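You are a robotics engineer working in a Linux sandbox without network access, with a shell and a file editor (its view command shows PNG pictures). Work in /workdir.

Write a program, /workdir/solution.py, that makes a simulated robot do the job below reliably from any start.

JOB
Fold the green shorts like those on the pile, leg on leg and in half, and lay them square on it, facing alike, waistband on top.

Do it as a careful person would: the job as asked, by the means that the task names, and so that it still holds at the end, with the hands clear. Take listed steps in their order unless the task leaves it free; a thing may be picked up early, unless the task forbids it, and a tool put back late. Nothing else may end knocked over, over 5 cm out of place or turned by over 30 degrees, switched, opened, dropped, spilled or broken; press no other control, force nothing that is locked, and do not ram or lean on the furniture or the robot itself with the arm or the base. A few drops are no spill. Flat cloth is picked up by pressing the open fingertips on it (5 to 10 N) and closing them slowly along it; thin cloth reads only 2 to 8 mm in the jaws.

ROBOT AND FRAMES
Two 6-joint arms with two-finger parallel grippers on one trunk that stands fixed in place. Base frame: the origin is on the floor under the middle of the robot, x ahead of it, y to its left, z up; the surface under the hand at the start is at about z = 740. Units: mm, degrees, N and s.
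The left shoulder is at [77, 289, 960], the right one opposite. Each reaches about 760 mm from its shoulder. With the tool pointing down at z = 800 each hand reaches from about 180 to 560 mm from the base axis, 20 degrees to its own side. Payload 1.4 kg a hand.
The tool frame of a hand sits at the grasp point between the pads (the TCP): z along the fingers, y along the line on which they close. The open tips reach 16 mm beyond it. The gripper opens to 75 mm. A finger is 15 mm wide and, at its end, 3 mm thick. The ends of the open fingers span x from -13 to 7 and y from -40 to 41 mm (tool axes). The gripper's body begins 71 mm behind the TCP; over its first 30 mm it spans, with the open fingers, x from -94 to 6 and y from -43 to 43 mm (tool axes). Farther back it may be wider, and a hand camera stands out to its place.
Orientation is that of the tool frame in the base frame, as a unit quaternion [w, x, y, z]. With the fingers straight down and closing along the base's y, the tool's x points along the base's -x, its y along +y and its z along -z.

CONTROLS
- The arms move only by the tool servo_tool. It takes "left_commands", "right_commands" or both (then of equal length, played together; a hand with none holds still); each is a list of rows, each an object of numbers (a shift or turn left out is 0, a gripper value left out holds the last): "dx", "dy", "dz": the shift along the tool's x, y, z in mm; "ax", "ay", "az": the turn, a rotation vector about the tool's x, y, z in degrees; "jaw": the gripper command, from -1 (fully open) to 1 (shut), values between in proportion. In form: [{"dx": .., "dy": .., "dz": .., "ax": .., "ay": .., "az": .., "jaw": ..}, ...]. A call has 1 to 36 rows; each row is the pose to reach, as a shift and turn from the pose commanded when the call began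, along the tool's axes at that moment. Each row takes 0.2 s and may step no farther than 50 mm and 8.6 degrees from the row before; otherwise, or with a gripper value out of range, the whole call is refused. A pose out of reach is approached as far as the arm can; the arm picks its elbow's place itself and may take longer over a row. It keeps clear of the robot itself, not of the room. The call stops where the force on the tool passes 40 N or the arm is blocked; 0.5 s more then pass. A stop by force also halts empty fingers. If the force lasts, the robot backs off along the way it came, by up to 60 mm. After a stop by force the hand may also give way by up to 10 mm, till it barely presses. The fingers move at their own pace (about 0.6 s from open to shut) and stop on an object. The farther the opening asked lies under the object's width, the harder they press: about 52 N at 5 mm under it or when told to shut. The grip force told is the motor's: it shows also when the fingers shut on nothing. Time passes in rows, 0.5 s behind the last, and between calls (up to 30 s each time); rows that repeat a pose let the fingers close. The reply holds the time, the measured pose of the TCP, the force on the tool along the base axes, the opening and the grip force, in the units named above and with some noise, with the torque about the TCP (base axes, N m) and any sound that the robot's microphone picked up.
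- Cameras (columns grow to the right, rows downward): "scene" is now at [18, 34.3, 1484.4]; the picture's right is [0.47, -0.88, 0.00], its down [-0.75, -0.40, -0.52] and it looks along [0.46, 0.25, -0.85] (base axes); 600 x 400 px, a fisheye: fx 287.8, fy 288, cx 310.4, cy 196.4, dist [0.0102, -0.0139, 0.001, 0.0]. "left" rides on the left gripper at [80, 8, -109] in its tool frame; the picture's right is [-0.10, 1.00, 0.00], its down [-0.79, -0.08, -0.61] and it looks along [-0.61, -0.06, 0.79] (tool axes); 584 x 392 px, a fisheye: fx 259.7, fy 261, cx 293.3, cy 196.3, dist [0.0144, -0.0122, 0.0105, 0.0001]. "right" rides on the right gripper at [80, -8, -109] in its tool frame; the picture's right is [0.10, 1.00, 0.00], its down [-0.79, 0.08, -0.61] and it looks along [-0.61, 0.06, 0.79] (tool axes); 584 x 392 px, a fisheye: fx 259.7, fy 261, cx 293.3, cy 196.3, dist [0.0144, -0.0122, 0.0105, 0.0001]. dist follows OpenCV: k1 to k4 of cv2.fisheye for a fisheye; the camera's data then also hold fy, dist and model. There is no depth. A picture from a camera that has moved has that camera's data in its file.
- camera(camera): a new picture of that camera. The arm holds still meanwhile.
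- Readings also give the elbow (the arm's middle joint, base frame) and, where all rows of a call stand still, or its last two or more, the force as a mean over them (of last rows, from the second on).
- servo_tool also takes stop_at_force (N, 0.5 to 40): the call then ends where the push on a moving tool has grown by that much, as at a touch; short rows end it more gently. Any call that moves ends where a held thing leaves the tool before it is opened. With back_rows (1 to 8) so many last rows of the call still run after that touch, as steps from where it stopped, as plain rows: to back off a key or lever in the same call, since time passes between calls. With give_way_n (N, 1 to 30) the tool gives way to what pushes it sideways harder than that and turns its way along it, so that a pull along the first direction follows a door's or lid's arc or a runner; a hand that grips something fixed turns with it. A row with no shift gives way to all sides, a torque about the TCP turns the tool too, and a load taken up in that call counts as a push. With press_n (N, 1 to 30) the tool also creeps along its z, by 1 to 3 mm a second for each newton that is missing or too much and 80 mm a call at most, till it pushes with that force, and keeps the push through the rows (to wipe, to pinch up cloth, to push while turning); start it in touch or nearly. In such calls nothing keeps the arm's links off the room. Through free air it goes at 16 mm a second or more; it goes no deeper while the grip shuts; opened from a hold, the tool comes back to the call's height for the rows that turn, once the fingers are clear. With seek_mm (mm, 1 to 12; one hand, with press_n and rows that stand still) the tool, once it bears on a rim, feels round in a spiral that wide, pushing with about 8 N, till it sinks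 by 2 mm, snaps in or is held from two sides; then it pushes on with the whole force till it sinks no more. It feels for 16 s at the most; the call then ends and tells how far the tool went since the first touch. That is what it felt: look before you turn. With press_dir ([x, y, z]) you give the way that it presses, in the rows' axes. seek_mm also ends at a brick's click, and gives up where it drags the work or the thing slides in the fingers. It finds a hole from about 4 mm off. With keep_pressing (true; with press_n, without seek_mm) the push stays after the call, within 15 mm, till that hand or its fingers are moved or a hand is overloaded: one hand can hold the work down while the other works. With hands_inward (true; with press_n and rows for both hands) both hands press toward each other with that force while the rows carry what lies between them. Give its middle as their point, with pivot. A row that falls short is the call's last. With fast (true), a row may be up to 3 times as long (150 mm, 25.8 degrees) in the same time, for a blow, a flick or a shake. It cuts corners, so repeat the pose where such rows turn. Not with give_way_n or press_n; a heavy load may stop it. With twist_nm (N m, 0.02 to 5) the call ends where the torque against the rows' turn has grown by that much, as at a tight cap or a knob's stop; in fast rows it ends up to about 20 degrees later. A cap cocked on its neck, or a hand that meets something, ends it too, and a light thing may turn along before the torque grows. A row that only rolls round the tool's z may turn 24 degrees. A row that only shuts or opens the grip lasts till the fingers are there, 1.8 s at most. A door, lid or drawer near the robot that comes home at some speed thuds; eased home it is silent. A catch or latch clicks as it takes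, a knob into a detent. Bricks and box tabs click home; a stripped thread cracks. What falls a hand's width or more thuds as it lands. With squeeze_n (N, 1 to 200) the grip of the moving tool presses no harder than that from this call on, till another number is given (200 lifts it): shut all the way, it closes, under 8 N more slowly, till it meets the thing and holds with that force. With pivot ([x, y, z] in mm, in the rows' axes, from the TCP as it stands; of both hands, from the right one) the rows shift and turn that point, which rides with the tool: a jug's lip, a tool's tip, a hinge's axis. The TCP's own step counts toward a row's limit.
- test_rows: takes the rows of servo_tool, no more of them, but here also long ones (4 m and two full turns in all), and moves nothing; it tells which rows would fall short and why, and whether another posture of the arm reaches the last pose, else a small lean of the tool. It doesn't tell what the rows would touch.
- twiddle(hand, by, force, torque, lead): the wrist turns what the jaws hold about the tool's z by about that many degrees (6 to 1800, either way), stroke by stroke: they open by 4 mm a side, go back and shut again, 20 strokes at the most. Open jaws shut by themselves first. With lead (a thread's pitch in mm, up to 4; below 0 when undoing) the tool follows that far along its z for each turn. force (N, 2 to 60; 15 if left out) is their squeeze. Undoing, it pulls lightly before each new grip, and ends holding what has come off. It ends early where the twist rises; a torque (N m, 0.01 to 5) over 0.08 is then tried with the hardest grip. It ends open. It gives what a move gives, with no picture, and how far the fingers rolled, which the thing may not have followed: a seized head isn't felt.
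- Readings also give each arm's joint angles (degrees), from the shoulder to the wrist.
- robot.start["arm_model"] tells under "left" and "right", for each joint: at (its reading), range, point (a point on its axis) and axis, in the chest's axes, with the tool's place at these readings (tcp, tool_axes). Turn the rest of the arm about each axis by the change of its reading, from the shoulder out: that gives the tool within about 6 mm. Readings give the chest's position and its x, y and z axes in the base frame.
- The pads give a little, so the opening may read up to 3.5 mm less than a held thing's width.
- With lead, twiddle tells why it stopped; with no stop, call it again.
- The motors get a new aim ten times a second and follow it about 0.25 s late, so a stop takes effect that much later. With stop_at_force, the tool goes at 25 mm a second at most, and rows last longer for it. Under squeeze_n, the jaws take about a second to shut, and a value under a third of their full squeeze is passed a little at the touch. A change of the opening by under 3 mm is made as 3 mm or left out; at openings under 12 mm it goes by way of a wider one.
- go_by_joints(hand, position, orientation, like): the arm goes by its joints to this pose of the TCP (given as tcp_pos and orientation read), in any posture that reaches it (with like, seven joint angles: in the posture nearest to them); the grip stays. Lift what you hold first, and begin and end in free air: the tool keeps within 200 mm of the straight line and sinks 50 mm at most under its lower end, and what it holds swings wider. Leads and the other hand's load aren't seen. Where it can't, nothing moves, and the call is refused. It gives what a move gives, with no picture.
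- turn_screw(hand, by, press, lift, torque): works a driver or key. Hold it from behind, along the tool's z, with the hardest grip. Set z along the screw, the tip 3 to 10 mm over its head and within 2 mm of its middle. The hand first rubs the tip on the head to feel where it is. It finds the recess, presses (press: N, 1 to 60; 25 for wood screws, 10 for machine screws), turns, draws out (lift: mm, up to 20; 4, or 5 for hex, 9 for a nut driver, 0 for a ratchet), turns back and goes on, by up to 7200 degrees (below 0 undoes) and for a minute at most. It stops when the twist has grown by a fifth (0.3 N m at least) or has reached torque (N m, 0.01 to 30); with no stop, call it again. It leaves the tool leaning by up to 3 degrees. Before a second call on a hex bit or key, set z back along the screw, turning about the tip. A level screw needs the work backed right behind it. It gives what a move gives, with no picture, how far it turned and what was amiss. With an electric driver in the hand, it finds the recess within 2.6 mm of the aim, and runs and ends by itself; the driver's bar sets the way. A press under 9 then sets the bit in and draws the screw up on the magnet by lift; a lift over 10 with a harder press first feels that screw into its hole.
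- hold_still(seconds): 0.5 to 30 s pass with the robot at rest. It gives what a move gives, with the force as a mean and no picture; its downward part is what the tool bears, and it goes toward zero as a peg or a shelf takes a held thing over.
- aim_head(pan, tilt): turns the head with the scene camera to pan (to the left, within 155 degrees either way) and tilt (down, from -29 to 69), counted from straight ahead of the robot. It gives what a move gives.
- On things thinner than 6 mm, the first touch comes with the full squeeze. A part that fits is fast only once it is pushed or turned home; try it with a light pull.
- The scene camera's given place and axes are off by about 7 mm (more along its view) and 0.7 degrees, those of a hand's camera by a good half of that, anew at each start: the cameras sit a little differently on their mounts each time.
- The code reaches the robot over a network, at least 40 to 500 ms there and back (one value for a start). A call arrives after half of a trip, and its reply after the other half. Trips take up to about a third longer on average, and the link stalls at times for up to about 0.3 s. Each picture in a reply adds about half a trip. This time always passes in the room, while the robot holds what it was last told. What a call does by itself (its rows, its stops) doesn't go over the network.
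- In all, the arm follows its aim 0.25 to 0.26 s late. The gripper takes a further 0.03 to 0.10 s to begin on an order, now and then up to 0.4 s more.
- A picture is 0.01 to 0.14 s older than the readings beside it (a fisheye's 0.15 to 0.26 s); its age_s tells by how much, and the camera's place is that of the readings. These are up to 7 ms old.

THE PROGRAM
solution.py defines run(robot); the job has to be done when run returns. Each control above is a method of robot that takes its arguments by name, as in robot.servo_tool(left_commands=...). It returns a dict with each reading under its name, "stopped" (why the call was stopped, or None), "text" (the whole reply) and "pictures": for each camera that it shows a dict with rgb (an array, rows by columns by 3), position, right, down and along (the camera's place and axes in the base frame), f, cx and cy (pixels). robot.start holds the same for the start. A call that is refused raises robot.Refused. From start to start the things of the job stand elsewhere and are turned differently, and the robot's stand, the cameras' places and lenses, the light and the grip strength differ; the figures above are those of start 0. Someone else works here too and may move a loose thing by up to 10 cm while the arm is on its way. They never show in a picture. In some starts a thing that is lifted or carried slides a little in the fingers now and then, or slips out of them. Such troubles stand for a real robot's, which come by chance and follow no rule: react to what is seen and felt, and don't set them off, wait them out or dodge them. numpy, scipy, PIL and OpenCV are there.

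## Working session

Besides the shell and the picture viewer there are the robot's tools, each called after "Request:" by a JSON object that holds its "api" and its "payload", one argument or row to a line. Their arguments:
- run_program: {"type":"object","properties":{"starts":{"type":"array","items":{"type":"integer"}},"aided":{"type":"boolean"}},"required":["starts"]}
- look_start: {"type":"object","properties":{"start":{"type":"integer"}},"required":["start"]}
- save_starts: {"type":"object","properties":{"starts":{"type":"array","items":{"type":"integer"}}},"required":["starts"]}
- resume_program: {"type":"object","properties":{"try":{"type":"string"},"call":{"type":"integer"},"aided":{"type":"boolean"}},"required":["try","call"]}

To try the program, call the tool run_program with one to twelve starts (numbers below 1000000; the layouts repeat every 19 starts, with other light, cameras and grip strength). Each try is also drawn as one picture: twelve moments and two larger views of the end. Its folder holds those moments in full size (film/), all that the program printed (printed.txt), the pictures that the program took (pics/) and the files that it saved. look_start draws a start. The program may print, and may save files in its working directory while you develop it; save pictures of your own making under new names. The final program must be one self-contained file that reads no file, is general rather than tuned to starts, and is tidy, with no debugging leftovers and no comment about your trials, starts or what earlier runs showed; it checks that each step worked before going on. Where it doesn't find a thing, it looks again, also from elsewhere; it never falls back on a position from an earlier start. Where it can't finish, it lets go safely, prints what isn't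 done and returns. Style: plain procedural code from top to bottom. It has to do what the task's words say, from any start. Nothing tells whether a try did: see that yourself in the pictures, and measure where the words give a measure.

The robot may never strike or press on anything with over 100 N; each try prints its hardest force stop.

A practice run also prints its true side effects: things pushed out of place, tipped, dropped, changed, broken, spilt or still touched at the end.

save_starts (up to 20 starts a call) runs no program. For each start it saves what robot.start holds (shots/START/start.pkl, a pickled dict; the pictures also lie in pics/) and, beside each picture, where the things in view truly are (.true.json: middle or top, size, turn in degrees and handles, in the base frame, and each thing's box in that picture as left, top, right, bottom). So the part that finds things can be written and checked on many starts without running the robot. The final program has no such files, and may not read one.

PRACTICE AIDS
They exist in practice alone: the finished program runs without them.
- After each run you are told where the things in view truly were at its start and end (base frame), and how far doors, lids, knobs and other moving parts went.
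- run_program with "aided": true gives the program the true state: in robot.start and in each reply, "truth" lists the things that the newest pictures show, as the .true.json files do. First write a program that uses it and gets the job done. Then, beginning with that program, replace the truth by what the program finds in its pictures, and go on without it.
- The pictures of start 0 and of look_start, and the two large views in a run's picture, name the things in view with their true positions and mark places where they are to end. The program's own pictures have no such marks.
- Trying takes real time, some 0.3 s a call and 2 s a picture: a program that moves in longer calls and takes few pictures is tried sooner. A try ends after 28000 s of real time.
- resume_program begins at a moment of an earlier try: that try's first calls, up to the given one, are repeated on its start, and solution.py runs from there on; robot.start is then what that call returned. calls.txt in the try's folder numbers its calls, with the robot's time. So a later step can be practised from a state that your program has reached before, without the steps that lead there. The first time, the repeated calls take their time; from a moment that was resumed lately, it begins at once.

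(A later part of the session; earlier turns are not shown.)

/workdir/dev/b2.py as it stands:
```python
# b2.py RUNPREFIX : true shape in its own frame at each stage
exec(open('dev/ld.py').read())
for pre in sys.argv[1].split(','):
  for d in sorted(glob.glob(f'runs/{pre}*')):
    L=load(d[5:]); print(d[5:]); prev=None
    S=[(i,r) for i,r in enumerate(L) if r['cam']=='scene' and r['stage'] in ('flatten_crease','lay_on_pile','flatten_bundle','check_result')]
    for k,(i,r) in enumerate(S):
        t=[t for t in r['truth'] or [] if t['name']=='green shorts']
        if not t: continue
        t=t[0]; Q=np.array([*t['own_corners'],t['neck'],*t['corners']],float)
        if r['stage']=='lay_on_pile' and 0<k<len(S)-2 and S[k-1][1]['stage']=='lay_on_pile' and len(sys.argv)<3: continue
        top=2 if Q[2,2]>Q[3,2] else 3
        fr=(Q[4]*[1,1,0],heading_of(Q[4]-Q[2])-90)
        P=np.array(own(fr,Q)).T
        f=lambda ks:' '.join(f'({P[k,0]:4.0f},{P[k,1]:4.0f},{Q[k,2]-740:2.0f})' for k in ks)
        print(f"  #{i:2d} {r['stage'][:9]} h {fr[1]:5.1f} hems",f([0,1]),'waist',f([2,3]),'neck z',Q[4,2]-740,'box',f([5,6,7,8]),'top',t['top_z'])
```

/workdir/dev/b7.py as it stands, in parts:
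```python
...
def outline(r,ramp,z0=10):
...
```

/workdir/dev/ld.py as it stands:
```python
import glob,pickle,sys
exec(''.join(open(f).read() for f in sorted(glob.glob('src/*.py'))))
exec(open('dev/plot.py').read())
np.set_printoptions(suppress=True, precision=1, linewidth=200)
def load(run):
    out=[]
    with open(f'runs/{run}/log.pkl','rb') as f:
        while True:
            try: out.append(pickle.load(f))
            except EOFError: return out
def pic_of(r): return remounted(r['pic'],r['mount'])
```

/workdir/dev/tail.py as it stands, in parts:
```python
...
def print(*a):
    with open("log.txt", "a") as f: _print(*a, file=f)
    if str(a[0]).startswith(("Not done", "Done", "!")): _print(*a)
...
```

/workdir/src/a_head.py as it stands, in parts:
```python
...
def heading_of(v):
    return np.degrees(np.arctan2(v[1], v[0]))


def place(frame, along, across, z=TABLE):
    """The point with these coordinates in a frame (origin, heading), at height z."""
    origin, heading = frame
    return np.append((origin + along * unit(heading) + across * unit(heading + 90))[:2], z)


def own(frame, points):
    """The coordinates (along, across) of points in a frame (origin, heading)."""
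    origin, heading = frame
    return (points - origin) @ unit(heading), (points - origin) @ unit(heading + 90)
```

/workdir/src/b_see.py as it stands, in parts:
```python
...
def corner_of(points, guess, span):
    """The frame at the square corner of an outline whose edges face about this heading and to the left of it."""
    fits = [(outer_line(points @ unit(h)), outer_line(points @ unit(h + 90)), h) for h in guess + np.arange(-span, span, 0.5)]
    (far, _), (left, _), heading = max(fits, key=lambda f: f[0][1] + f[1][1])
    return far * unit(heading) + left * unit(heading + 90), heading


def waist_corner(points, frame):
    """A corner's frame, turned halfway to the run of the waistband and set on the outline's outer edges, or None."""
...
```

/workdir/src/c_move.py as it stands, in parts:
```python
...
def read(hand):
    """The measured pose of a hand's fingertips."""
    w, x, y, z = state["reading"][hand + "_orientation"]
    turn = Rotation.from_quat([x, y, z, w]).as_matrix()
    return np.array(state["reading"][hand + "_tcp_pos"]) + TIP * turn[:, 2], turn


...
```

```bash
cd /workdir; cat dev/b6.py; cat dev/b8.py; cat dev/b7.py; cat dev/c2.py; cat dev/plot.py; for d in runs/07[5-9]* runs/08*; do echo -n "$d:$(grep -c 'plan from' $d/log.txt 2>/dev/null) "; done
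```

```text
# gathers tow data
exec(open('dev/ld.py').read())
D={}
for f in sorted(sum([glob.glob(f'runs/{p}*/log.pkl') for p in sys.argv[1].split(',')],[])):
    d=f[5:-8]; A=load(d); L=[r for r in A if r['cam']=='scene' and r['stage'] in ('lay_on_pile','flatten_bundle')]
    if not L or d=='052_start8': continue
    T={t['name']:t for q in A for t in q['truth'] or []}
    b=max([t for k,t in T.items() if k.startswith('folded')],key=lambda t:t['centre'][2]); fr=(np.array(b['centre'],float)*[1,1,0],b['yaw']+90)
    D[d]=rows=[]
    for r in L:
        t=[t for t in r['truth'] or [] if t['name']=='green shorts'][0]; Q=np.array([*t['own_corners'],t['neck'],*t['corners']],float)
        state['reading']=r['reading']; pic=pic_of(r)
        rows.append(dict(Q=Q,mid=np.array(t['centre'],float),tw=heading_of(Q[4]-Q[2])-90,tip=read('right')[0],held=holds('right'),fr=fr,
            pic={k:v for k,v in pic.items() if k!='rgb'},pixels=rim(green_mask(pic),-tints(pic)[0],0.2)))
pickle.dump(D,open('dev/tow.pkl','wb'))
exec(open('dev/b7.py').read().split('bins=')[0])
def frame_of(r):
    P=outline(r,(0,60)); F=corner_of(P,r['tw']+3,20); a,c=own(F,P); h=F[1]
    k=(a>-30)&(c<-25)&(c>-170); h=h-slope(c[k],a[k])/2
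    a,c=own((F[0],h),P)
    far=np.median(a[(a>-35)&(c<-10)&(c>-175)]); left=np.percentile(c[(c>-35)&(a>-235)],80)
    return (place((F[0],h),far,left,0),h),P
S=[];M=[]
for d,rows in D.items():
    H=[r for r in rows if r['held']]
    for r in H:
        r['F'],P=frame_of(r); r['togo']=np.hypot(*(np.array(own(r['fr'],r['Q'][4]))-[139,150]))
        r['g']=np.array(own((r['F'][0],r['tw']+1),r['tip']))
    mid=[r for r in H if r['togo']>170][-1]; end=H[-1]; last=rows[-1]; last['F'],P=frame_of(last)
    a,c=own(last['fr'],P)
    print(d,'mid',round(mid['togo']),mid['g'].round(),'z',mid['tip'][2].round(),'settle',(end['g']-mid['g']).round(),'z',end['tip'][2].round(),'end frame',np.round([*own(end['fr'],end['F'][0]),end['F'][1]-end['fr'][1]],1),'after',np.round([*own(end['fr'],last['F'][0]),last['F'][1]-end['fr'][1]],1),'true',round(last['tw']-end['fr'][1],1),
      'diag true',np.round([heading_of(r['tip']-r['mid'])-r['tw'] for r in (H[1],mid,end)]), 'seen',round(np.degrees(np.arctan2(*mid['g'][::-1]))))
    S.append(end['g']-mid['g'])
    for r,q in zip(H[1:],H[2:]):
        dv=(q['tip']-r['tip'])*[1,1,0]
        M.append([r['togo'],np.linalg.norm(dv),heading_of(dv),r['tw'],q['tw'],heading_of(r['tip']-r['mid'])-r['tw'],list(D).index(d)])
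print(np.mean(S,0),np.std(S,0))
M=np.array(M)
def pred(m,Dg,A):
    h=m[:,3].copy()
    for _ in range(8): h+=np.degrees(m[:,1]/8*np.sin(np.radians(m[:,2]-h-Dg))/A)
    return h-m[:,4]
for lo,hi in ((0,70),(70,130),(130,220),(220,330),(330,450),(450,2000),(0,2000)):
    m=M[(M[:,0]>=lo)&(M[:,0]<hi)]
    s=least_squares(lambda v:pred(m,*v),[-128,200],x_scale=[1,10]); s2=least_squares(lambda v:pred(m,m[:,5]+v[0],v[1]),[0,200],x_scale=[1,10])
    print(lo,hi,len(m),'step',m[:,1].mean().round(),s.x,'rms',s.fun.std().round(1),'| own diag',s2.x,s2.fun.std().round(1))
exec(open('dev/ld.py').read())
D=pickle.load(open('dev/tow.pkl','rb'))
def slope(u,v):
    if len(u)<6: return np.nan
    i,j=np.triu_indices(len(u),1); k=abs(u[i]-u[j])>0.3*np.ptp(u)
    return np.degrees(np.arctan(np.median((v[i]-v[j])[k]/(u[i]-u[j])[k])))
def outline(r,ramp,z0=10):
    pile=(place(r['fr'],2,5),r['fr'][1]); pic,pixels=r['pic'],r['pixels']
    points = on_plane(pic, pixels, TABLE + z0)
    for share in np.linspace(0, 1, 17):
        higher = on_plane(pic, pixels, TABLE + z0 + 2 * PIECE * share)
        along, across = own(pile, higher)
        beside = np.hypot((abs(along) - 135).clip(0), (abs(across) - 150).clip(0))
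        k=beside <= ramp[0]+(ramp[1]-ramp[0]) * (1 - share); points[k] = higher[k]
    return points
bins=((0,35),(35,70),(70,120),(120,190),(190,330),(330,2000))
for ramp in ((0,60),(0,35),(15,35),(10,50),(20,25)):
    R=[]
    for d,rows in D.items():
        for r in rows:
            if not r['held']: continue
            P=outline(r,ramp); tw=r['tw']; F=corner_of(P,tw+3,20); a,c=own(F,P); h=F[1]
            k=(a>-30)&(c<-25)&(c>-170); wa=h-slope(c[k],a[k])
            a,c=own((r['Q'][4],tw),P)
            far=np.median(a[(a>-35)&(c<-10)&(c>-175)]); left=np.percentile(c[(c>-35)&(a>-235)],80)
            R.append([np.hypot(*(np.array(own(r['fr'],r['Q'][4]))-[139,150])),h-tw,wa-tw,far,left,list(D).index(d)])
    R=np.array(R); print(ramp)
    for j in range(len(D)):
        k=R[:,5]==j; R[k,4]-=R[k&(R[:,0]>190),4].mean()
    for lo,hi in bins:
        k=(R[:,0]>=lo)&(R[:,0]<hi); print('  ',lo,hi,k.sum(),np.nanmean(R[k,1:5],0),np.nanstd(R[k,1:5],0))
    if ramp==(0,35):
      for j,d in enumerate(D):
        k=R[:,5]==j; e=k&(R[:,0]>190); l=k&(R[:,0]<120)
        print('     ',d,'table corner,waist',np.nanmean(R[e,1:3],0),'end',np.nanmean(R[l,1:3],0))
exec(open('dev/b7.py').read().split('bins=')[0])
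S=[]
for d,rows in D.items():
    H=[r for r in rows if r['held']]
    for r in H:
        P=outline(r,(0,60)); r['F']=waist_corner(P,corner_of(P,r['tw']+3,20)); r['g']=np.array(own(r['F'],r['tip']))
        r['togo']=np.linalg.norm((r['tip']-H[-1]['tip'])[:2])
    mid=[r for r in H if r['togo']>190][-1]; end=H[-1]
    S.append(np.array(own((end['F'][0],end['tw']+1),end['tip']))-mid['g']); print(d,round(mid['togo']),mid['g'].round(),S[-1].round(),round(mid['tw']-mid['fr'][1]))
print(np.mean(S,0),np.std(S,0))
import cv2,numpy as np
def canvas(pic,z,x0,x1,y0,y1,res=1.):
    X,Y=np.meshgrid(np.arange(x1,x0,-res),np.arange(y1,y0,-res),indexing='ij')
    uv=project(pic,np.stack([X,Y,0*X+z],-1)).astype(np.float32)
    im=cv2.remap(pic['rgb'],uv[...,0],uv[...,1],cv2.INTER_CUBIC)[...,::-1].copy()
    px=lambda q:(int(round((y1-q[1])/res)),int(round((x1-q[0])/res)))
    return im,px
def rect(im,px,frame,a0,a1,c0,c1,col):
    cv2.polylines(im,[np.array([px(place(frame,a,c)) for a,c in((a0,c0),(a0,c1),(a1,c1),(a1,c0))])],True,col,1,cv2.LINE_AA)
def sheet(ims,n,out='dev/a.png'):
    h=max(i.shape[0] for i in ims); w=max(i.shape[1] for i in ims)
    ims=[cv2.copyMakeBorder(i,0,h-i.shape[0],0,w-i.shape[1],0) for i in ims]
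    while len(ims)%n: ims.append(0*ims[0])
    cv2.imwrite(out,np.vstack([np.hstack(ims[i:i+n]) for i in range(0,len(ims),n)]))
runs/075_start13:0 runs/076_start2:0 runs/077_start13:0 runs/077_start2:0 runs/078_start13:0 runs/079_start13: runs/080_start13:0 runs/080_start32:0 runs/080_start51:0 runs/080_start70:0 runs/081_start13:0 runs/081_start2:0 runs/081_start21:0 runs/081_start32:0 runs/081_start40:0 runs/081_start51:0 runs/082_start13:0 runs/082_start2:0 runs/082_start21:0 runs/082_start32:0 runs/082_start40:0 runs/082_start51:0 runs/083_start13:0 runs/083_start2:0 runs/083_start40:0 runs/083_start51:0 runs/084_start1:11 runs/084_start10:0 runs/084_start6:12 runs/084_start9:12 runs/085_start10:10 runs/085_start3:13 runs/085_start6:12 runs/085_start9:10 
```

```bash
cd /workdir; python3 dev/b6.py 05,06,07,08 2>&1 | tail -3; cat > dev/d1.py <<'E'
exec(open('dev/ld.py').read())
D=pickle.load(open('dev/tow.pkl','rb'))
for d,rows in D.items():
    H=[r for r in rows if r['held']]
    fr=H[0]['fr']; print(d,round(fr[1]),len(H))
    if len(sys.argv)>1:
      for r,q in zip(H[1:],H[2:]):
        dv=(q['tip']-r['tip'])*[1,1,0]; ds=np.linalg.norm(dv); hm=(r['tw']+q['tw'])/2
        if ds<12 or own(fr,r['tip'])[1]>200: continue
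        a=heading_of(dv)-hm; rate=np.radians(q['tw']-r['tw'])/ds
        nv=(q['Q'][4]-r['Q'][4])*[1,1,0]; mv=(q['mid']-r['mid'])*[1,1,0]
        print('    tip (%4.0f,%4.0f) neck (%4.0f,%4.0f) h %5.1f ds %3.0f pull %5.0f dh %5.1f  diag(200) %5.0f  mid dir %5.0f len %.2f z %.0f'%(*own(fr,r['tip']),*own(fr,r['Q'][4]),r['tw']-fr[1],ds,a,q['tw']-r['tw'],a-np.degrees(np.arcsin(np.clip(rate*200,-1,1))),heading_of(mv)-hm,np.linalg.norm(mv)/ds,q['tip'][2]))
E
python3 dev/d1.py 1 | cut -c1-150
```

```text
Traceback (most recent call last):
  File "/workdir/dev/d1.py", line 5, in <module>
    fr=H[0]['fr']; print(d,round(fr[1]),len(H))
       ~^^^
IndexError: list index out of range
```

```bash
cd /workdir; sed -i "s/    fr=H\[0\]\['fr'\]; print/    if len(H)<4: continue\n    fr=H[0]['fr']; print/" dev/d1.py; python3 dev/d1.py 1 | cut -c1-150
```

```text
051_start1 8 11
    tip ( 208, 193) neck ( 178, 524) h  51.5 ds 125 pull  -183 dh -27.4  diag(200)  -133  mid dir  -158 len 0.67 z 831
    tip ( 105, 122) neck ( 228, 430) h  24.2 ds  95 pull  -159 dh -10.7  diag(200)  -136  mid dir  -144 len 0.79 z 833
    tip (  32,  62) neck ( 215, 347) h  13.5 ds  67 pull  -137 dh  -1.6  diag(200)  -132  mid dir  -136 len 0.94 z 841
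    tip (  -6,   7) neck ( 183, 288) h  11.9 ds  33 pull  -131 dh   0.5  diag(200)  -134  mid dir  -131 len 0.76 z 819
    tip ( -21, -22) neck ( 171, 267) h  12.3 ds  35 pull  -147 dh  -2.5  diag(200)  -132  mid dir  -133 len 0.85 z 813
    tip ( -46, -46) neck ( 162, 237) h   9.9 ds  39 pull  -156 dh  -4.7  diag(200)  -131  mid dir  -139 len 0.80 z 805
    tip ( -79, -67) neck ( 156, 201) h   5.2 ds  48 pull  -145 dh  -4.5  diag(200)  -126  mid dir  -134 len 0.92 z 799
052_start1 8 11
    tip ( 211, 193) neck ( 193, 530) h  49.1 ds 118 pull  -179 dh -27.2  diag(200)  -125  mid dir  -149 len 0.72 z 833
    tip ( 117, 123) neck ( 250, 429) h  21.8 ds  89 pull  -159 dh -12.4  diag(200)  -130  mid dir  -139 len 0.79 z 833
    tip (  45,  70) neck ( 248, 346) h   9.4 ds  60 pull  -131 dh  -2.8  diag(200)  -122  mid dir  -126 len 0.94 z 841
    tip (  12,  20) neck ( 226, 288) h   6.5 ds  63 pull  -141 dh  -4.6  diag(200)  -126  mid dir  -131 len 0.85 z 820
    tip ( -34, -24) neck ( 204, 235) h   2.0 ds  29 pull  -133 dh  -0.3  diag(200)  -130  mid dir  -130 len 0.83 z 811
    tip ( -53, -46) neck ( 190, 214) h   1.6 ds  31 pull  -124 dh   1.1  diag(200)  -131  mid dir  -129 len 0.87 z 801
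    tip ( -70, -73) neck ( 172, 195) h   2.7 ds  43 pull  -144 dh  -3.8  diag(200)  -126  mid dir  -129 len 0.93 z 800
    tip (-104, -98) neck ( 160, 152) h  -1.1 ds  18 pull  -147 dh  -0.9  diag(200)  -136  mid dir  -129 len 0.94 z 796
052_start13 -22 12
    tip ( 176, 101) neck ( 142, 423) h  53.9 ds  98 pull  -186 dh -29.8  diag(200)   -96  mid dir  -149 len 0.65 z 840
    tip (  95,  47) neck ( 221, 342) h  24.1 ds  60 pull   179 dh -17.3  diag(200)   269  mid dir  -147 len 0.56 z 836
    tip (  37,  31) neck ( 244, 284) h   6.9 ds  68 pull  -157 dh  -9.5  diag(200)  -128  mid dir  -140 len 0.80 z 823
    tip ( -25,   3) neck ( 226, 223) h  -2.7 ds  37 pull  -134 dh   1.0  diag(200)  -140  mid dir  -132 len 0.87 z 810
    tip ( -51, -23) neck ( 200, 201) h  -1.6 ds  36 pull  -104 dh   4.3  diag(200)  -128  mid dir  -119 len 0.79 z 801
    tip ( -60, -57) neck ( 177, 188) h   2.6 ds  32 pull  -151 dh  -4.3  diag(200)  -123  mid dir  -130 len 0.86 z 796
    tip ( -87, -73) neck ( 173, 158) h  -1.7 ds  23 pull  -132 dh  -0.1  diag(200)  -131  mid dir  -129 len 1.03 z 796
052_start2 -2 12
    tip ( 155, 124) neck ( 204, 462) h  38.4 ds  93 pull  -182 dh -16.8  diag(200)  -143  mid dir  -156 len 0.59 z 822
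    tip (  73,  80) neck ( 228, 398) h  21.5 ds  65 pull  -158 dh  -6.4  diag(200)  -138  mid dir  -145 len 0.85 z 829
    tip (  23,  38) neck ( 216, 339) h  15.1 ds  69 pull  -140 dh  -2.8  diag(200)  -132  mid dir  -135 len 0.98 z 841
    tip ( -18, -18) neck ( 188, 272) h  12.3 ds  29 pull  -140 dh  -0.7  diag(200)  -135  mid dir  -133 len 0.69 z 819
    tip ( -35, -41) neck ( 179, 253) h  11.7 ds  34 pull  -152 dh  -0.8  diag(200)  -148  mid dir  -140 len 0.85 z 811
    tip ( -62, -62) neck ( 163, 227) h  10.9 ds  28 pull  -149 dh  -2.1  diag(200)  -134  mid dir  -136 len 0.86 z 798
    tip ( -83, -81) neck ( 155, 201) h   8.8 ds  52 pull  -159 dh  -8.3  diag(200)  -126  mid dir  -140 len 0.88 z 798
    tip (-130,-103) neck ( 144, 155) h   0.5 ds  23 pull  -157 dh  -2.4  diag(200)  -135  mid dir  -138 len 0.90 z 798
084_start1 8 11
    tip ( 224, 186) neck ( 215, 500) h  47.2 ds 127 pull  -184 dh -30.7  diag(200)  -126  mid dir  -161 len 0.58 z 825
    tip ( 112, 126) neck ( 267, 413) h  16.5 ds  98 pull  -155 dh  -9.7  diag(200)  -135  mid dir  -139 len 0.84 z 834
    tip (  34,  67) neck ( 244, 325) h   6.8 ds  69 pull  -132 dh  -0.4  diag(200)  -131  mid dir  -131 len 0.96 z 844
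    tip (  -6,  11) neck ( 205, 269) h   6.4 ds  34 pull  -125 dh   0.8  diag(200)  -129  mid dir  -131 len 0.78 z 823
    tip ( -22, -19) neck ( 189, 247) h   7.2 ds  35 pull  -134 dh   1.1  diag(200)  -141  mid dir  -131 len 0.85 z 813
    tip ( -43, -47) neck ( 171, 225) h   8.3 ds  36 pull  -140 dh  -0.5  diag(200)  -138  mid dir  -134 len 0.88 z 806
    tip ( -67, -74) neck ( 155, 195) h   7.8 ds  58 pull  -156 dh  -9.1  diag(200)  -123  mid dir  -137 len 0.87 z 805
    tip (-119,-100) neck ( 141, 143) h  -1.3 ds  13 pull  -180 dh  -2.7  diag(200)  -135  mid dir  -150 len 0.64 z 802
084_start6 -14 12
    tip ( 165, 109) neck ( 132, 440) h  50.8 ds  89 pull  -171 dh -22.3  diag(200)  -109  mid dir  -133 len 0.60 z 828
    tip ( 106,  43) neck ( 200, 368) h  28.5 ds  66 pull  -177 dh -16.7  diag(200)  -114  mid dir  -137 len 0.61 z 835
    tip (  46,  17) neck ( 224, 304) h  11.8 ds  63 pull  -156 dh -11.9  diag(200)  -115  mid dir  -129 len 0.78 z 830
    tip (  -8, -14) neck ( 222, 238) h  -0.1 ds  33 pull  -128 dh  -0.6  diag(200)  -124  mid dir  -122 len 0.96 z 823
    tip ( -29, -41) neck ( 208, 209) h  -0.7 ds  31 pull  -132 dh  -0.9  diag(200)  -126  mid dir  -123 len 0.86 z 816
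    tip ( -50, -64) neck ( 194, 184) h  -1.6 ds  25 pull  -121 dh   0.4  diag(200)  -124  mid dir  -122 len 0.81 z 797
    tip ( -64, -85) neck ( 184, 168) h  -1.2 ds  43 pull  -134 dh  -1.6  diag(200)  -126  mid dir  -122 len 0.98 z 798
    tip ( -94,-115) neck ( 167, 126) h  -2.8 ds  39 pull  -145 dh  -3.9  diag(200)  -124  mid dir  -128 len 0.92 z 795
084_start9 26 12
    tip (  75, 137) neck ( 299, 401) h   8.5 ds  92 pull  -142 dh  -4.1  diag(200)  -133  mid dir  -134 len 0.88 z 834
    tip (   9,  73) neck ( 259, 326) h   4.4 ds  57 pull  -123 dh  -0.6  diag(200)  -121  mid dir  -125 len 0.89 z 831
    tip ( -19,  23) neck ( 233, 281) h   3.8 ds  55 pull  -123 dh   1.8  diag(200)  -129  mid dir  -120 len 0.93 z 815
    tip ( -45, -26) neck ( 207, 237) h   5.6 ds  31 pull  -167 dh  -5.8  diag(200)  -126  mid dir  -135 len 0.71 z 812
    tip ( -75, -34) neck ( 206, 204) h  -0.2 ds  37 pull  -138 dh  -2.6  diag(200)  -124  mid dir  -122 len 0.99 z 808
    tip (-103, -57) neck ( 191, 166) h  -2.8 ds  36 pull  -115 dh   0.9  diag(200)  -120  mid dir  -112 len 0.95 z 806
085_start10 25 10
    tip ( 160, 186) neck ( 321, 434) h  13.9 ds  96 pull  -148 dh -15.5  diag(200)  -113  mid dir  -128 len 0.92 z 832
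    tip (  85, 127) neck ( 313, 323) h  -1.6 ds  65 pull  -145 dh  -9.8  diag(200)  -114  mid dir  -130 len 0.86 z 829
    tip (  27,  96) neck ( 287, 259) h -11.3 ds  59 pull  -118 dh  -0.7  diag(200)  -116  mid dir  -120 len 0.96 z 834
    tip ( -10,  51) neck ( 248, 217) h -12.0 ds  54 pull  -110 dh   4.5  diag(200)  -127  mid dir  -116 len 0.82 z 820
    tip ( -37,   4) neck ( 212, 189) h  -7.5 ds  30 pull  -131 dh  -0.7  diag(200)  -126  mid dir  -121 len 0.86 z 809
    tip ( -60, -16) neck ( 199, 161) h  -8.2 ds  37 pull   -99 dh   3.9  diag(200)  -120  mid dir  -111 len 0.83 z 796
    tip ( -69, -52) neck ( 179, 145) h  -4.3 ds  30 pull  -108 dh  -0.9  diag(200)  -102  mid dir  -112 len 1.03 z 798
085_start3 13 13
    tip ( 221, 185) neck ( 244, 485) h  42.3 ds 123 pull  -180 dh -32.8  diag(200)  -111  mid dir  -155 len 0.59 z 821
    tip ( 110, 131) neck ( 299, 381) h   9.5 ds  89 pull  -144 dh -13.8  diag(200)  -112  mid dir  -126 len 0.92 z 836
    tip (  40,  76) neck ( 281, 276) h  -4.3 ds  60 pull  -132 dh  -3.2  diag(200)  -121  mid dir  -125 len 0.93 z 840
    tip (  -4,  36) neck ( 248, 223) h  -7.5 ds  53 pull  -124 dh   0.9  diag(200)  -127  mid dir  -120 len 0.82 z 817
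    tip ( -39,  -5) neck ( 221, 187) h  -6.7 ds  35 pull  -125 dh  -0.4  diag(200)  -123  mid dir  -120 len 0.92 z 811
    tip ( -63, -31) neck ( 202, 158) h  -7.1 ds  37 pull  -112 dh   1.9  diag(200)  -122  mid dir  -113 len 0.88 z 801
    tip ( -80, -63) neck ( 183, 133) h  -5.2 ds  30 pull   -94 dh   1.1  diag(200)  -102  mid dir  -108 len 0.81 z 797
    tip ( -84, -99) neck ( 173, 118) h  -3.8 ds  17 pull   -69 dh   2.5  diag(200)  -100  mid dir  -100 len 0.90 z 806
085_start6 -14 12
    tip ( 174, 122) neck ( 163, 430) h  47.7 ds  91 pull  -175 dh -23.4  diag(200)  -110  mid dir  -143 len 0.54 z 819
    tip ( 106,  62) neck ( 224, 362) h  24.3 ds  64 pull  -181 dh -18.7  diag(200)   -91  mid dir  -142 len 0.64 z 836
    tip (  44,  46) neck ( 247, 294) h   5.6 ds  66 pull  -149 dh -10.6  diag(200)  -115  mid dir  -131 len 0.87 z 834
    tip ( -13,  12) neck ( 229, 228) h  -5.0 ds  34 pull  -130 dh  -1.0  diag(200)  -124  mid dir  -125 len 0.97 z 828
    tip ( -37, -12) neck ( 209, 204) h  -6.0 ds  36 pull  -149 dh  -3.9  diag(200)  -127  mid dir  -133 len 0.72 z 807
    tip ( -71, -26) neck ( 198, 173) h  -9.9 ds  40 pull   -96 dh   5.3  diag(200)  -124  mid dir  -114 len 0.82 z 808
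    tip ( -79, -65) neck ( 175, 158) h  -4.6 ds  37 pull  -103 dh   4.4  diag(200)  -128  mid dir  -116 len 0.89 z 798
085_start9 26 10
    tip (  88, 142) neck ( 291, 381) h   8.9 ds  95 pull  -144 dh  -6.7  diag(200)  -130  mid dir  -133 len 0.89 z 838
    tip (  17,  78) neck ( 253, 298) h   2.2 ds  62 pull  -133 dh  -2.1  diag(200)  -127  mid dir  -132 len 0.88 z 837
    tip ( -25,  32) neck ( 221, 252) h   0.2 ds  34 pull  -125 dh   1.5  diag(200)  -134  mid dir  -124 len 0.95 z 830
    tip ( -44,   4) neck ( 200, 226) h   1.7 ds  35 pull  -125 dh   1.1  diag(200)  -131  mid dir  -122 len 0.78 z 818
    tip ( -63, -25) neck ( 184, 205) h   2.8 ds  25 pull  -133 dh   0.5  diag(200)  -137  mid dir  -122 len 0.77 z 801
    tip ( -78, -44) neck ( 174, 188) h   3.3 ds  57 pull  -127 dh  -3.5  diag(200)  -115  mid dir  -122 len 1.05 z 809
```

```bash
cd /workdir; cat > dev/d2.py <<'E'
exec(open('dev/b7.py').read().split('bins=')[0])
D={d:r for d,r in D.items() if sum(x['held'] for x in r)>3}
for d,rows in D.items():
    for r in rows:
        P=outline(r,(0,60)); r['F']=waist_corner(P,corner_of(P,r['tw']+3,20)); r['P']=P
        r['g']=np.array(own(r['F'],r['tip']))
    H=[r for r in rows if r['held']]
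    for r in H: r['togo']=np.linalg.norm((r['tip']-place(r['fr'],-100,-90))[:2])
pickle.dump(D,open('dev/tow2.pkl','wb'))
E
python3 dev/d2.py; cat > dev/d3.py <<'E'
exec(open('dev/ld.py').read())
D=pickle.load(open('dev/tow2.pkl','rb'))
u=lambda r,p:(lambda a,c:(a*.799-c*.602,a*.602+c*.799))(*own(r['fr'],p))
for d,rows in D.items():
    H=[r for r in rows if r['held']]; last=rows[-1]
    print(d,round(H[0]['fr'][1]))
    print('   s    ',' '.join('%5.0f'%u(r,r['mid'])[1] for r in H[2:]+[last]))
    print('   u mid',' '.join('%5.0f'%u(r,r['mid'])[0] for r in H[2:]+[last]))
    print('   u tip',' '.join('%5.0f'%u(r,r['tip'])[0] for r in H[2:]))
    print('   uneck',' '.join('%5.0f'%u(r,r['Q'][4])[0] for r in H[2:]+[last]))
    print('   useen',' '.join('%5.0f'%u(r,r['F'][0])[0] for r in H[2:]+[last]))
    print('   h    ',' '.join('%5.1f'%(r['tw']-r['fr'][1]) for r in H[2:]+[last]))
    print('   hseen',' '.join('%5.1f'%(r['F'][1]-r['fr'][1]) for r in H[2:]+[last]))
    print('   gseen',' '.join('%5.1f'%(np.degrees(np.arctan2(*r['g'][::-1]))) for r in H[2:]))
E
python3 dev/d3.py
```

```text
051_start1 8
   s       364   281   206   143   119    89    58    14    10     7
   u mid   -51   -41   -39   -35   -31   -29   -31   -34   -35   -38
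   u tip    49    11   -12    -8    -4    -9   -23   -35   -37
   uneck  -174   -77   -37   -27   -24   -14     3    12    13     7
   useen  -180   -86   -47   -39   -34   -17     0     3     3    -1
   h      51.5  24.2  13.5  11.9  12.3   9.9   5.2   0.7   0.4   0.9
   hseen  52.1  25.4  14.7  12.8  12.3   7.7   4.5   1.5   1.2   1.7
   gseen -135.9 -135.6 -135.7 -134.7 -134.3 -133.3 -135.2 -134.6 -134.5
052_start1 8
   s       380   297   226   171   117    93    65    25     8    10
   u mid   -43   -24   -19   -10   -10   -10   -10   -10   -12   -13
   u tip    53    19    -6    -2   -13   -15   -12   -24   -31
   uneck  -165   -59   -10     7    21    23    20    36    38    31
   useen  -174   -71   -23    -6     8     8    -1    25    25    21
   h      49.1  21.8   9.4   6.5   2.0   1.6   2.7  -1.1  -2.1  -1.5
   hseen  50.6  24.0  11.4   8.9   4.2   3.5   5.9   0.8   0.0   0.8
   gseen -136.3 -135.5 -135.6 -135.3 -134.7 -134.2 -134.7 -135.3 -135.6
052_start13 -22
   s       327   270   209   175   122    90    62    35    11     5     1
   u mid   -97    -6    12    10    -0    -4    -0    -1    -3    -4    -7
   u tip     9    80    48    10   -22   -27   -13   -26   -29   -30
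   uneck  -291  -141   -29    24    46    39    28    43    43    43    38
   useen  -298  -153   -43    10    31    24    -8    29    37    39    29
   h      84.1  53.9  24.1   6.9  -2.7  -1.6   2.6  -1.7  -1.8  -2.1  -1.2
   hseen  84.1  54.5  25.3   8.6  -0.8  -2.8   7.4  -1.4  -1.8  -2.2   0.0
   gseen -135.7 -136.3 -135.9 -135.5 -135.5 -133.2 -135.3 -134.8 -135.9 -136.0
052_start2 -2
   s       389   304   249   194   127   107    78    54     8   -12   -12
   u mid   -85   -24   -23   -23   -17   -14   -15   -15   -22   -26   -30
   u tip    18    50    10    -4    -3    -4   -12   -18   -42   -54
   uneck  -242  -115   -57   -31   -14    -9    -6     3    21    25    24
   useen  -261  -136   -79   -52   -29   -28   -15    -5     2     8     3
   h      61.4  38.4  21.5  15.1  12.3  11.7  10.9   8.8   0.5  -2.0  -2.6
   hseen  63.6  40.7  24.8  17.5  12.8  14.3  10.0   6.7   5.2   1.2   1.7
   gseen -136.7 -136.0 -137.6 -137.1 -135.6 -137.4 -136.6 -135.8 -138.6 -137.2
084_start1 8
   s       369   295   213   147   120    90    58     8     1    -7
   u mid   -20   -23   -23   -20   -19   -17   -16   -22   -26   -31
   u tip    67    14   -14   -11    -6    -6    -9   -34   -45
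   uneck  -129   -35    -1     2     2     1     6    27    33    32
   useen  -150   -57   -24   -20   -21   -17    -6     4    10     6
   h      47.2  16.5   6.8   6.4   7.2   8.3   7.8  -1.3  -4.0  -6.4
   hseen  50.0  19.8  10.3   9.6   9.4   8.3   7.1   3.3   0.2   0.1
   gseen -135.1 -134.6 -135.6 -135.1 -134.0 -133.5 -134.7 -136.2 -135.8
084_start6 -14
   s       336   277   232   193   144   113    86    65    24   -12   -21
   u mid  -138   -46   -17   -10    -7    -4    -3    -1     1    -2    -6
   u tip    -9    66    59    27     2     1    -2     0    -6   -21
   uneck  -300  -159   -62    -4    34    40    44    45    58    67    64
   useen  -323  -183   -91   -30    11    16    15     3    54    54    41
   h      72.8  50.8  28.5  11.8  -0.1  -0.7  -1.6  -1.2  -2.8  -6.7  -8.0
   hseen  75.3  53.0  32.6  16.6   4.5   3.5  -1.5   2.0  -5.9  -5.6  -3.3
   gseen -135.0 -134.2 -134.5 -134.3 -133.0 -132.9 -128.3 -129.5 -130.3 -133.0
084_start9 26
   s       378   294   213   162   112    90    54    21    11     0     0
   u mid   -30   -20   -21   -15    -4    -6    -4     3     4     6     6
   u tip    -6   -23   -37   -29   -21   -39   -48   -41   -44   -43
   uneck   -49    -3    11    17    23    42    53    59    65    69    68
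   useen   -57   -12     4    11    13    34    39    42    51    58    58
   h      18.6   8.5   4.4   3.8   5.6  -0.2  -2.8  -1.9  -3.3  -4.3  -3.9
   hseen  19.4   9.6   4.4   3.4   6.9  -0.1  -2.8  -0.8  -2.7  -3.8  -4.7
   gseen -138.0 -138.2 -137.8 -136.6 -139.1 -138.5 -137.8 -138.9 -138.6 -138.4
085_start10 25
   s       347   259   204   148   103    77    47    16    16
   u mid     1     9     1    -4    -2    -3     2     8     8
   u tip    16    -9   -36   -39   -32   -38   -24   -17
   uneck    -5    55    74    68    55    62    56    63    62
   useen   -12    47    68    59    48    42    32    56    55
   h      13.9  -1.6 -11.3 -12.0  -7.5  -8.2  -4.3  -5.2  -4.7
   hseen  14.1  -1.0 -10.7 -10.8  -5.7  -3.8   1.1  -2.6  -2.2
   gseen -135.8 -136.5 -135.9 -134.9 -136.3 -137.9 -138.1 -137.2
085_start3 13
   s       360   288   206   150   106    74    42    18    18    14     1     1
   u mid    -3    -5    -1    -4    -5    -4     0     6     6     8    14    14
   u tip    65    10   -13   -25   -28   -32   -26   -12   -12    -8     6
   uneck   -97    10    59    64    64    66    66    67    67    67    64    64
   useen  -107     0    45    49    55    52    34    55    56    59    62    61
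   h      42.3   9.5  -4.3  -7.5  -6.7  -7.1  -5.2  -4.1  -4.1  -3.8  -1.3  -1.0
   hseen  42.1   9.6  -2.7  -6.3  -8.5  -8.9  -0.9  -3.5  -4.1  -3.9  -3.0  -2.9
   gseen -135.3 -134.9 -135.0 -134.3 -133.6 -133.2 -136.6 -134.7 -134.4 -134.3 -133.4
085_start6 -14
   s       354   284   238   197   139   106    81    48    16     7     8
   u mid  -124   -15     2     2    -2    -4   -11    -7    -2    -1    -2
   u tip   -18    65    47     7   -17   -22   -40   -24   -11    -8
   uneck  -289  -129   -39    21    45    44    54    45    37    37    37
   useen  -301  -143   -58     5    30    28    15    36    28    20    22
   h      68.8  47.7  24.3   5.6  -5.0  -6.0  -9.9  -4.6  -0.3   0.4   0.6
   hseen  70.8  49.1  27.2   8.4  -2.3  -8.3  -4.2  -4.8   0.8   3.6   3.1
   gseen -135.3 -134.8 -135.7 -135.1 -133.0 -127.7 -132.8 -132.3 -134.0 -135.1
085_start9 26
   s       373   288   203   149   117    90    71    11    11
   u mid   -16    -6    -7   -11    -8    -5    -3     4     5
   u tip    -2   -15   -34   -39   -38   -35   -36   -35
   uneck   -44     3    23    25    24    24    26    44    42
   useen   -54    -7    13    12    13    17    16    32    32
   h      19.4   8.9   2.2   0.2   1.7   2.8   3.3  -0.2  -0.1
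   hseen  20.6  10.0   3.5   1.8   2.2   2.3   3.4   1.7   1.9
   gseen -138.2 -138.5 -138.7 -137.8 -138.0 -138.2 -139.2 -139.5
```

```bash
cd /workdir; python3 dev/b2.py 084,085 | cut -c1-210; python3 dev/fin.py 084,085 4 | cut -c1-220; grep -h "fold_line\|leg_on_leg_in\|pile_in" runs/085*/log.txt | cut -c1-160
```

```text
084_start1
  #15 flatten_c h   4.4 hems (-468,-290, 1) (-477,-296,18) waist (   0,-195,14) (   5,-161, 3) neck z 17.0 box (-460, -18,13) (-477,-296,18) (   0,-195,14) (  -1,   7, 9) top 764.0
  #16 flatten_c h  -2.1 hems (-452,-311, 1) (-461,-315,18) waist (  -0,-194,18) (   5,-163, 5) neck z 17.0 box (-466, -36,10) (-461,-315,18) (  -0,-194,18) (  -0,   6, 9) top 762.0
  #17 flatten_c h  -1.5 hems (-455,-308, 1) (-464,-312,17) waist (   0,-193,17) (   4,-163, 5) neck z 17.0 box (-467, -33,10) (-464,-312,17) (   0,-193,17) (  -0,   7, 9) top 762.0
  #18 flatten_c h  -1.5 hems (-455,-308, 1) (-464,-312,17) waist (   0,-193,17) (   4,-163, 5) neck z 17.0 box (-467, -33,10) (-464,-312,17) (   0,-193,17) (  -0,   7, 9) top 762.0
  #21 lay_on_pi h  14.8 hems ( -79,-295,11) ( -90,-301, 1) waist (  -0,-184,33) (   0,-163, 3) neck z 14.0 box (-267,  -3,41) (-235,-277,30) ( -79,-295,11) (  -1,   8, 7) top 804.0
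  #32 lay_on_pi h   2.7 hems ( -84,-290,48) ( -90,-288,32) waist (  -0,-188,58) (   5,-158,34) neck z 47.0 box (-275,  -2,53) (-273,-265,52) ( -84,-290,48) (  -1,   9,42) top 802.0
  #33 flatten_b h   1.6 hems ( -76,-292,48) ( -82,-291,32) waist (  -0,-184,65) (  10,-159,36) neck z 44.0 box (-276,  -5,45) (-270,-271,45) ( -76,-292,48) (  -1,  10,40) top 805.0
084_start10
084_start6
  #14 flatten_c h   7.6 hems (-483,-257, 2) (-482,-281, 2) waist (   0,-189,12) (  -4,-155, 8) neck z 19.0 box (-462,  20, 8) (-482,-281, 2) (   0,-189,12) (   0,   9,15) top 766.0
  #15 flatten_c h   1.2 hems (-470,-277, 2) (-468,-299, 3) waist (  -0,-187,12) (  -3,-154, 8) neck z 20.0 box (-470,   3, 8) (-468,-299, 3) (  -0,-187,12) (   0,   9,15) top 765.0
  #16 flatten_c h   1.8 hems (-472,-276, 1) (-471,-298, 3) waist (  -0,-188,12) (  -3,-156, 8) neck z 13.0 box (-469,   4, 8) (-471,-298, 3) (  -0,-188,12) (  -1,  10,11) top 762.0
  #17 flatten_c h   1.8 hems (-472,-276, 1) (-471,-298, 3) waist (  -0,-188,12) (  -3,-156, 8) neck z 13.0 box (-469,   4, 8) (-471,-298, 3) (  -0,-188,12) (  -1,  10,11) top 762.0
  #20 lay_on_pi h  17.9 hems ( -63,-278,10) (-114,-316, 4) waist (  -0,-185,26) (   6,-146, 4) neck z 19.0 box (-265,  -1,28) (-252,-296,20) ( -63,-278,10) (  -0,  13,11) top 806.0
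  #32 lay_on_pi h -21.3 hems ( -56,-263,29) ( -79,-276, 1) waist (  -0,-187,41) (  14,-130,36) neck z 55.0 box (-268,-280,45) ( -56,-263,29) (   1,  17,45) (-257,  13,42) top 807.0
  #33 flatten_b h -22.0 hems ( -50,-265,31) ( -72,-278, 1) waist (   0,-190,46) (  17,-132,37) neck z 51.0 box (-269,-282,30) ( -50,-265,31) (   2,  17,41) (-263,   8,48) top 798.0
084_start9
  #15 flatten_c h   7.7 hems (-495,-267, 2) (-481,-281, 4) waist (  -0,-188,23) ( -12,-181, 5) neck z 4.0 box (-461,   9,11) (-481,-281, 4) (  -0,-188,23) (   0,   0, 4) top 770.0
  #16 flatten_c h   1.5 hems (-478,-291, 2) (-462,-304, 6) waist (  -0,-186,25) ( -12,-180, 6) neck z 3.0 box (-470, -13, 8) (-462,-304, 6) (  -0,-186,25) (   0,   0, 3) top 769.0
  #17 flatten_c h   3.4 hems (-486,-281, 2) (-470,-294, 5) waist (   0,-185,26) ( -13,-183, 6) neck z 2.0 box (-469,  -4, 8) (-470,-294, 5) (   0,-185,26) (   0,   0, 2) top 770.0
  #18 flatten_c h   3.4 hems (-486,-281, 2) (-470,-294, 5) waist (   0,-185,26) ( -13,-183, 6) neck z 2.0 box (-469,  -4, 8) (-470,-294, 5) (   0,-185,26) (   0,   0, 2) top 770.0
  #21 lay_on_pi h  23.8 hems (-128,-333, 4) (-174,-327, 1) waist (  -0,-186,30) (  -6,-183, 5) neck z 5.0 box (-249,  -0,29) (-278,-285,19) (-128,-333, 4) (   0,   0, 5) top 801.0
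  #33 lay_on_pi h  22.0 hems (-121,-315, 5) (-140,-294, 7) waist (  -0,-192,36) ( -14,-178,10) neck z 26.0 box (-253,  -1,62) (-303,-272,37) (-121,-315, 5) (   0,   0,26) top 813.0
  #34 flatten_b h  22.1 hems (-121,-315, 6) (-140,-291, 9) waist (  -0,-189,39) ( -15,-177,10) neck z 22.0 box (-261,   4,45) (-303,-272,39) (-121,-315, 6) (   0,   0,22) top 799.0
085_start10
  #14 flatten_c h   6.3 hems (-494,-261, 2) (-478,-282,18) waist (   0,-182, 4) ( -53,-107, 1) neck z 6.0 box (-460,   6, 3) (-478,-282,18) (   0,-182, 4) (   0,   0, 6) top 768.0
  #15 flatten_c h   1.9 hems (-481,-276, 2) (-465,-296,20) waist (  -0,-182, 6) ( -54,-113, 1) neck z 6.0 box (-465,  -9, 3) (-465,-296,20) (  -0,-182, 6) (   0,   0, 6) top 769.0
  #16 flatten_c h   2.8 hems (-485,-272, 1) (-469,-292,19) waist (  -0,-183, 6) ( -54,-115, 1) neck z 3.0 box (-464,  -4, 3) (-469,-292,19) (  -0,-183, 6) (   0,   0, 3) top 768.0
  #20 lay_on_pi h  15.8 hems ( -63,-291,12) (-113,-310, 1) waist (   0,-187,24) ( -43,-132, 1) neck z 6.0 box (-251,   2,34) (-238,-283,18) ( -66,-296, 2) (   0,   0, 6) top 811.0
  #30 flatten_b h  20.3 hems ( -45,-274,44) ( -80,-282,28) waist (  -0,-188,30) ( -44,-123,34) neck z 29.0 box (-254,  -2,70) (-265,-264,61) ( -45,-274,44) (   0,   0,29) top 814.0
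  #31 check_res h  21.5 hems ( -52,-273,44) ( -87,-279,28) waist (  -0,-186,14) ( -48,-122,34) neck z 4.0 box (-257,   8,49) (-255,-272,43) ( -52,-273,44) (   0,   0, 4) top 803.0
085_start3
  #16 flatten_c h  10.7 hems (-496,-252, 3) (-487,-274,21) waist (   0,-193,22) ( -13,-185, 5) neck z 8.0 box (-456,  13, 4) (-487,-274,21) (   0,-193,22) (   0,   0, 8) top 764.0
  #17 flatten_c h   5.2 hems (-482,-278, 3) (-471,-293,22) waist (  -0,-189,24) ( -12,-185, 6) neck z 6.0 box (-463,  -9, 3) (-471,-293,22) (  -0,-189,24) (   0,   0, 6) top 768.0
  #18 flatten_c h   8.0 hems (-489,-263, 3) (-479,-278,22) waist (   0,-188,28) ( -12,-186, 6) neck z 4.0 box (-455,   4, 3) (-479,-278,22) (   0,-188,28) (   0,   0, 4) top 769.0
  #22 lay_on_pi h  12.3 hems ( -57,-282,14) (-103,-300, 2) waist (  -0,-178,38) (  -4,-184, 6) neck z 5.0 box (-268,  -5,32) (-243,-289,20) ( -57,-282,14) (   0,   0, 5) top 811.0
  #35 flatten_b h  12.0 hems ( -51,-263,25) ( -79,-262,12) waist (   0,-188,40) ( -19,-180, 9) neck z 30.0 box (-278,  -9,36) (-266,-269,54) ( -51,-263,25) (   0,   0,30) top 810.0
  #36 check_res h  12.0 hems ( -50,-264,26) ( -79,-263,13) waist (   0,-187,45) ( -17,-181, 9) neck z 30.0 box (-289, -12,36) (-268,-268,50) ( -50,-264,26) (   0,   0,30) top 805.0
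085_start6
  #14 flatten_c h   9.3 hems (-494,-255, 3) (-485,-272, 2) waist (  -0,-193,14) ( -15,-175, 2) neck z 6.0 box (-455,   9, 2) (-485,-272, 2) (  -0,-193,14) (   0,   0, 6) top 761.0
  #15 flatten_c h   2.7 hems (-481,-281, 3) (-472,-297, 3) waist (  -0,-190,17) ( -15,-175, 2) neck z 5.0 box (-467, -14, 2) (-472,-297, 3) (  -0,-190,17) (   0,   0, 5) top 760.0
  #16 flatten_c h   5.4 hems (-489,-270, 2) (-480,-287, 3) waist (   0,-192,17) ( -16,-180, 3) neck z 3.0 box (-461,  -5, 3) (-480,-287, 3) (   0,-192,17) (   0,   0, 3) top 760.0
  #20 lay_on_pi h  19.0 hems ( -60,-300,12) (-112,-319, 2) waist (   0,-190,25) (   3,-163, 3) neck z 21.0 box (-261,  -8,23) (-247,-288,26) ( -60,-300,12) (  -1,   3,11) top 807.0
  #32 flatten_b h -13.4 hems ( -53,-288,35) ( -79,-296,24) waist (  -0,-190,36) (   7,-152,26) neck z 59.0 box (-271,-267,55) ( -53,-288,35) (   0,   7,51) (-260,  -0,58) top 814.0
  #33 check_res h -13.7 hems ( -48,-292,36) ( -74,-301,25) waist (  -0,-194,38) (   9,-157,32) neck z 51.0 box (-270,-273,44) ( -48,-292,36) (   0,   7,44) (-262,  -1,41) top 798.0
085_start9
  #16 flatten_c h   7.7 hems (-497,-264, 2) (-481,-279, 5) waist (  -0,-187,22) ( -14,-181, 3) neck z 6.0 box (-463,  11,12) (-481,-279, 5) (  -0,-187,22) (   0,   0, 6) top 771.0
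  #17 flatten_c h   1.9 hems (-479,-288, 2) (-462,-301, 5) waist (  -0,-184,23) ( -13,-180, 4) neck z 6.0 box (-470, -11, 9) (-462,-301, 5) (  -0,-184,23) (   0,   0, 6) top 770.0
  #18 flatten_c h   4.0 hems (-485,-277, 2) (-469,-291, 5) waist (  -0,-185,24) ( -14,-182, 4) neck z 3.0 box (-465,  -0, 8) (-469,-291, 5) (  -0,-185,24) (   0,   0, 3) top 770.0
  #22 lay_on_pi h  19.6 hems ( -50,-301, 6) (-107,-309, 1) waist (   0,-185,35) (   3,-176, 6) neck z 15.0 box (-246,  -3,30) (-251,-277,26) ( -50,-301, 6) (   0,   0,15) top 807.0
  #32 flatten_b h  25.9 hems ( -60,-284, 2) ( -91,-287,22) waist (  -0,-190,53) (  -1,-176,23) neck z 43.0 box (-254,  -3,54) (-269,-265,54) ( -60,-284, 2) (   0,   0,43) top 809.0
  #33 check_res h  26.6 hems ( -62,-287, 2) ( -92,-289,22) waist (   0,-188,57) (  -1,-179,26) neck z 39.0 box (-256,  -4,52) (-269,-263,53) ( -62,-287, 2) (   0,   0,39) top 806.0
084_start1 mid (-29,13) hems (25,-157) (20,-155) waist (113,-58) (125,-35) (134,125) fold (-141,150) (-165,-114) L 300 W 307 seen a -162..131 c -155..157 top 805.0
084_start10 mid (346,616) hems (201,975) (47,371) waist (523,370) (619,741) (578,556) fold (201,975) (47,371) L 572 W 606 seen a 45..588 c 376..960 top 757.0
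084_start6 mid (-17,-14) hems (56,-172) (32,-183) waist (116,-105) (140,-51) (142,83) fold (-163,-159) (56,-172) L 310 W 310 seen a -166..150 c -159..129 top 798.0
084_start9 mid (5,-4) hems (32,-188) (15,-163) waist (161,-71) (147,-58) (174,118) fold (-85,140) (-146,-133) L 320 W 328 seen a -139..170 c -149..147 top 799.0
085_start10 mid (22,10) hems (104,-147) (69,-151) waist (161,-63) (118,4) (173,122) fold (-83,146) (-99,-134) L 272 W 297 seen a -108..163 c -147..154 top 803.0
085_start3 mid (11,-8) hems (110,-150) (82,-148) waist (162,-73) (145,-67) (165,114) fold (-124,107) (-107,-150) L 289 W 264 seen a -124..161 c -167..129 top 805.0
085_start6 mid (0,8) hems (94,-156) (69,-165) waist (142,-57) (151,-21) (141,136) fold (-127,-138) (94,-156) L 278 W 309 seen a -128..147 c -150..153 top 798.0
085_start9 mid (9,8) hems (94,-149) (64,-152) waist (155,-50) (153,-41) (153,138) fold (-103,131) (-114,-128) L 268 W 290 seen a -117..156 c -150..154 top 806.0
      leg_on_leg_in {'frame': [[666.2, 319.1, 0.0], 5.0], 'length': 483.9, 'width': 299.1}
      leg_on_leg_in {'frame': [[674.2, 332.5, 0.0], 1.0], 'length': 475.2, 'width': 309.2}
      pile_in {'frame': [[422.8, -664.5, 0.0], 25.0], 'length': 272.6, 'width': 301.8}
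      leg_on_leg_in {'frame': [[669.3, 337.2, 0.0], 2.0], 'length': 475.7, 'width': 307.0}
      fold_line [[421.5, 197.6, 740.0], -0.4]
      leg_on_leg_in {'frame': [[675.2, 332.4, 0.0], 8.0], 'length': 483.6, 'width': 298.3}
      leg_on_leg_in {'frame': [[683.1, 342.1, 0.0], 3.5], 'length': 475.6, 'width': 308.4}
      pile_in {'frame': [[421.5, -608.1, 0.0], 13.5], 'length': 272.0, 'width': 301.5}
      leg_on_leg_in {'frame': [[674.4, 350.4, 0.0], 6.0], 'length': 480.3, 'width': 299.3}
      fold_line [[436.4, 193.0, 740.0], 3.0]
      leg_on_leg_in {'frame': [[679.0, 328.3, 0.0], 7.0], 'length': 480.1, 'width': 292.3}
      leg_on_leg_in {'frame': [[692.0, 335.1, 0.0], 1.5], 'length': 474.3, 'width': 308.8}
      pile_in {'frame': [[398.1, -582.2, 0.0], -14.0], 'length': 269.4, 'width': 300.7}
      leg_on_leg_in {'frame': [[683.4, 344.0, 0.0], 3.5], 'length': 477.0, 'width': 302.5}
      fold_line [[440.8, 198.9, 740.0], -0.2]
      leg_on_leg_in {'frame': [[684.4, 322.3, 0.0], 6.0], 'length': 485.0, 'width': 298.5}
      leg_on_leg_in {'frame': [[695.6, 326.5, 0.0], 0.0], 'length': 471.8, 'width': 319.1}
      pile_in {'frame': [[403.4, -721.2, 0.0], 26.5], 'length': 272.4, 'width': 298.9}
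      leg_on_leg_in {'frame': [[688.6, 336.2, 0.0], 2.5], 'length': 476.4, 'width': 309.7}
      fold_line [[440.3, 195.0, 740.0], -0.5]
```

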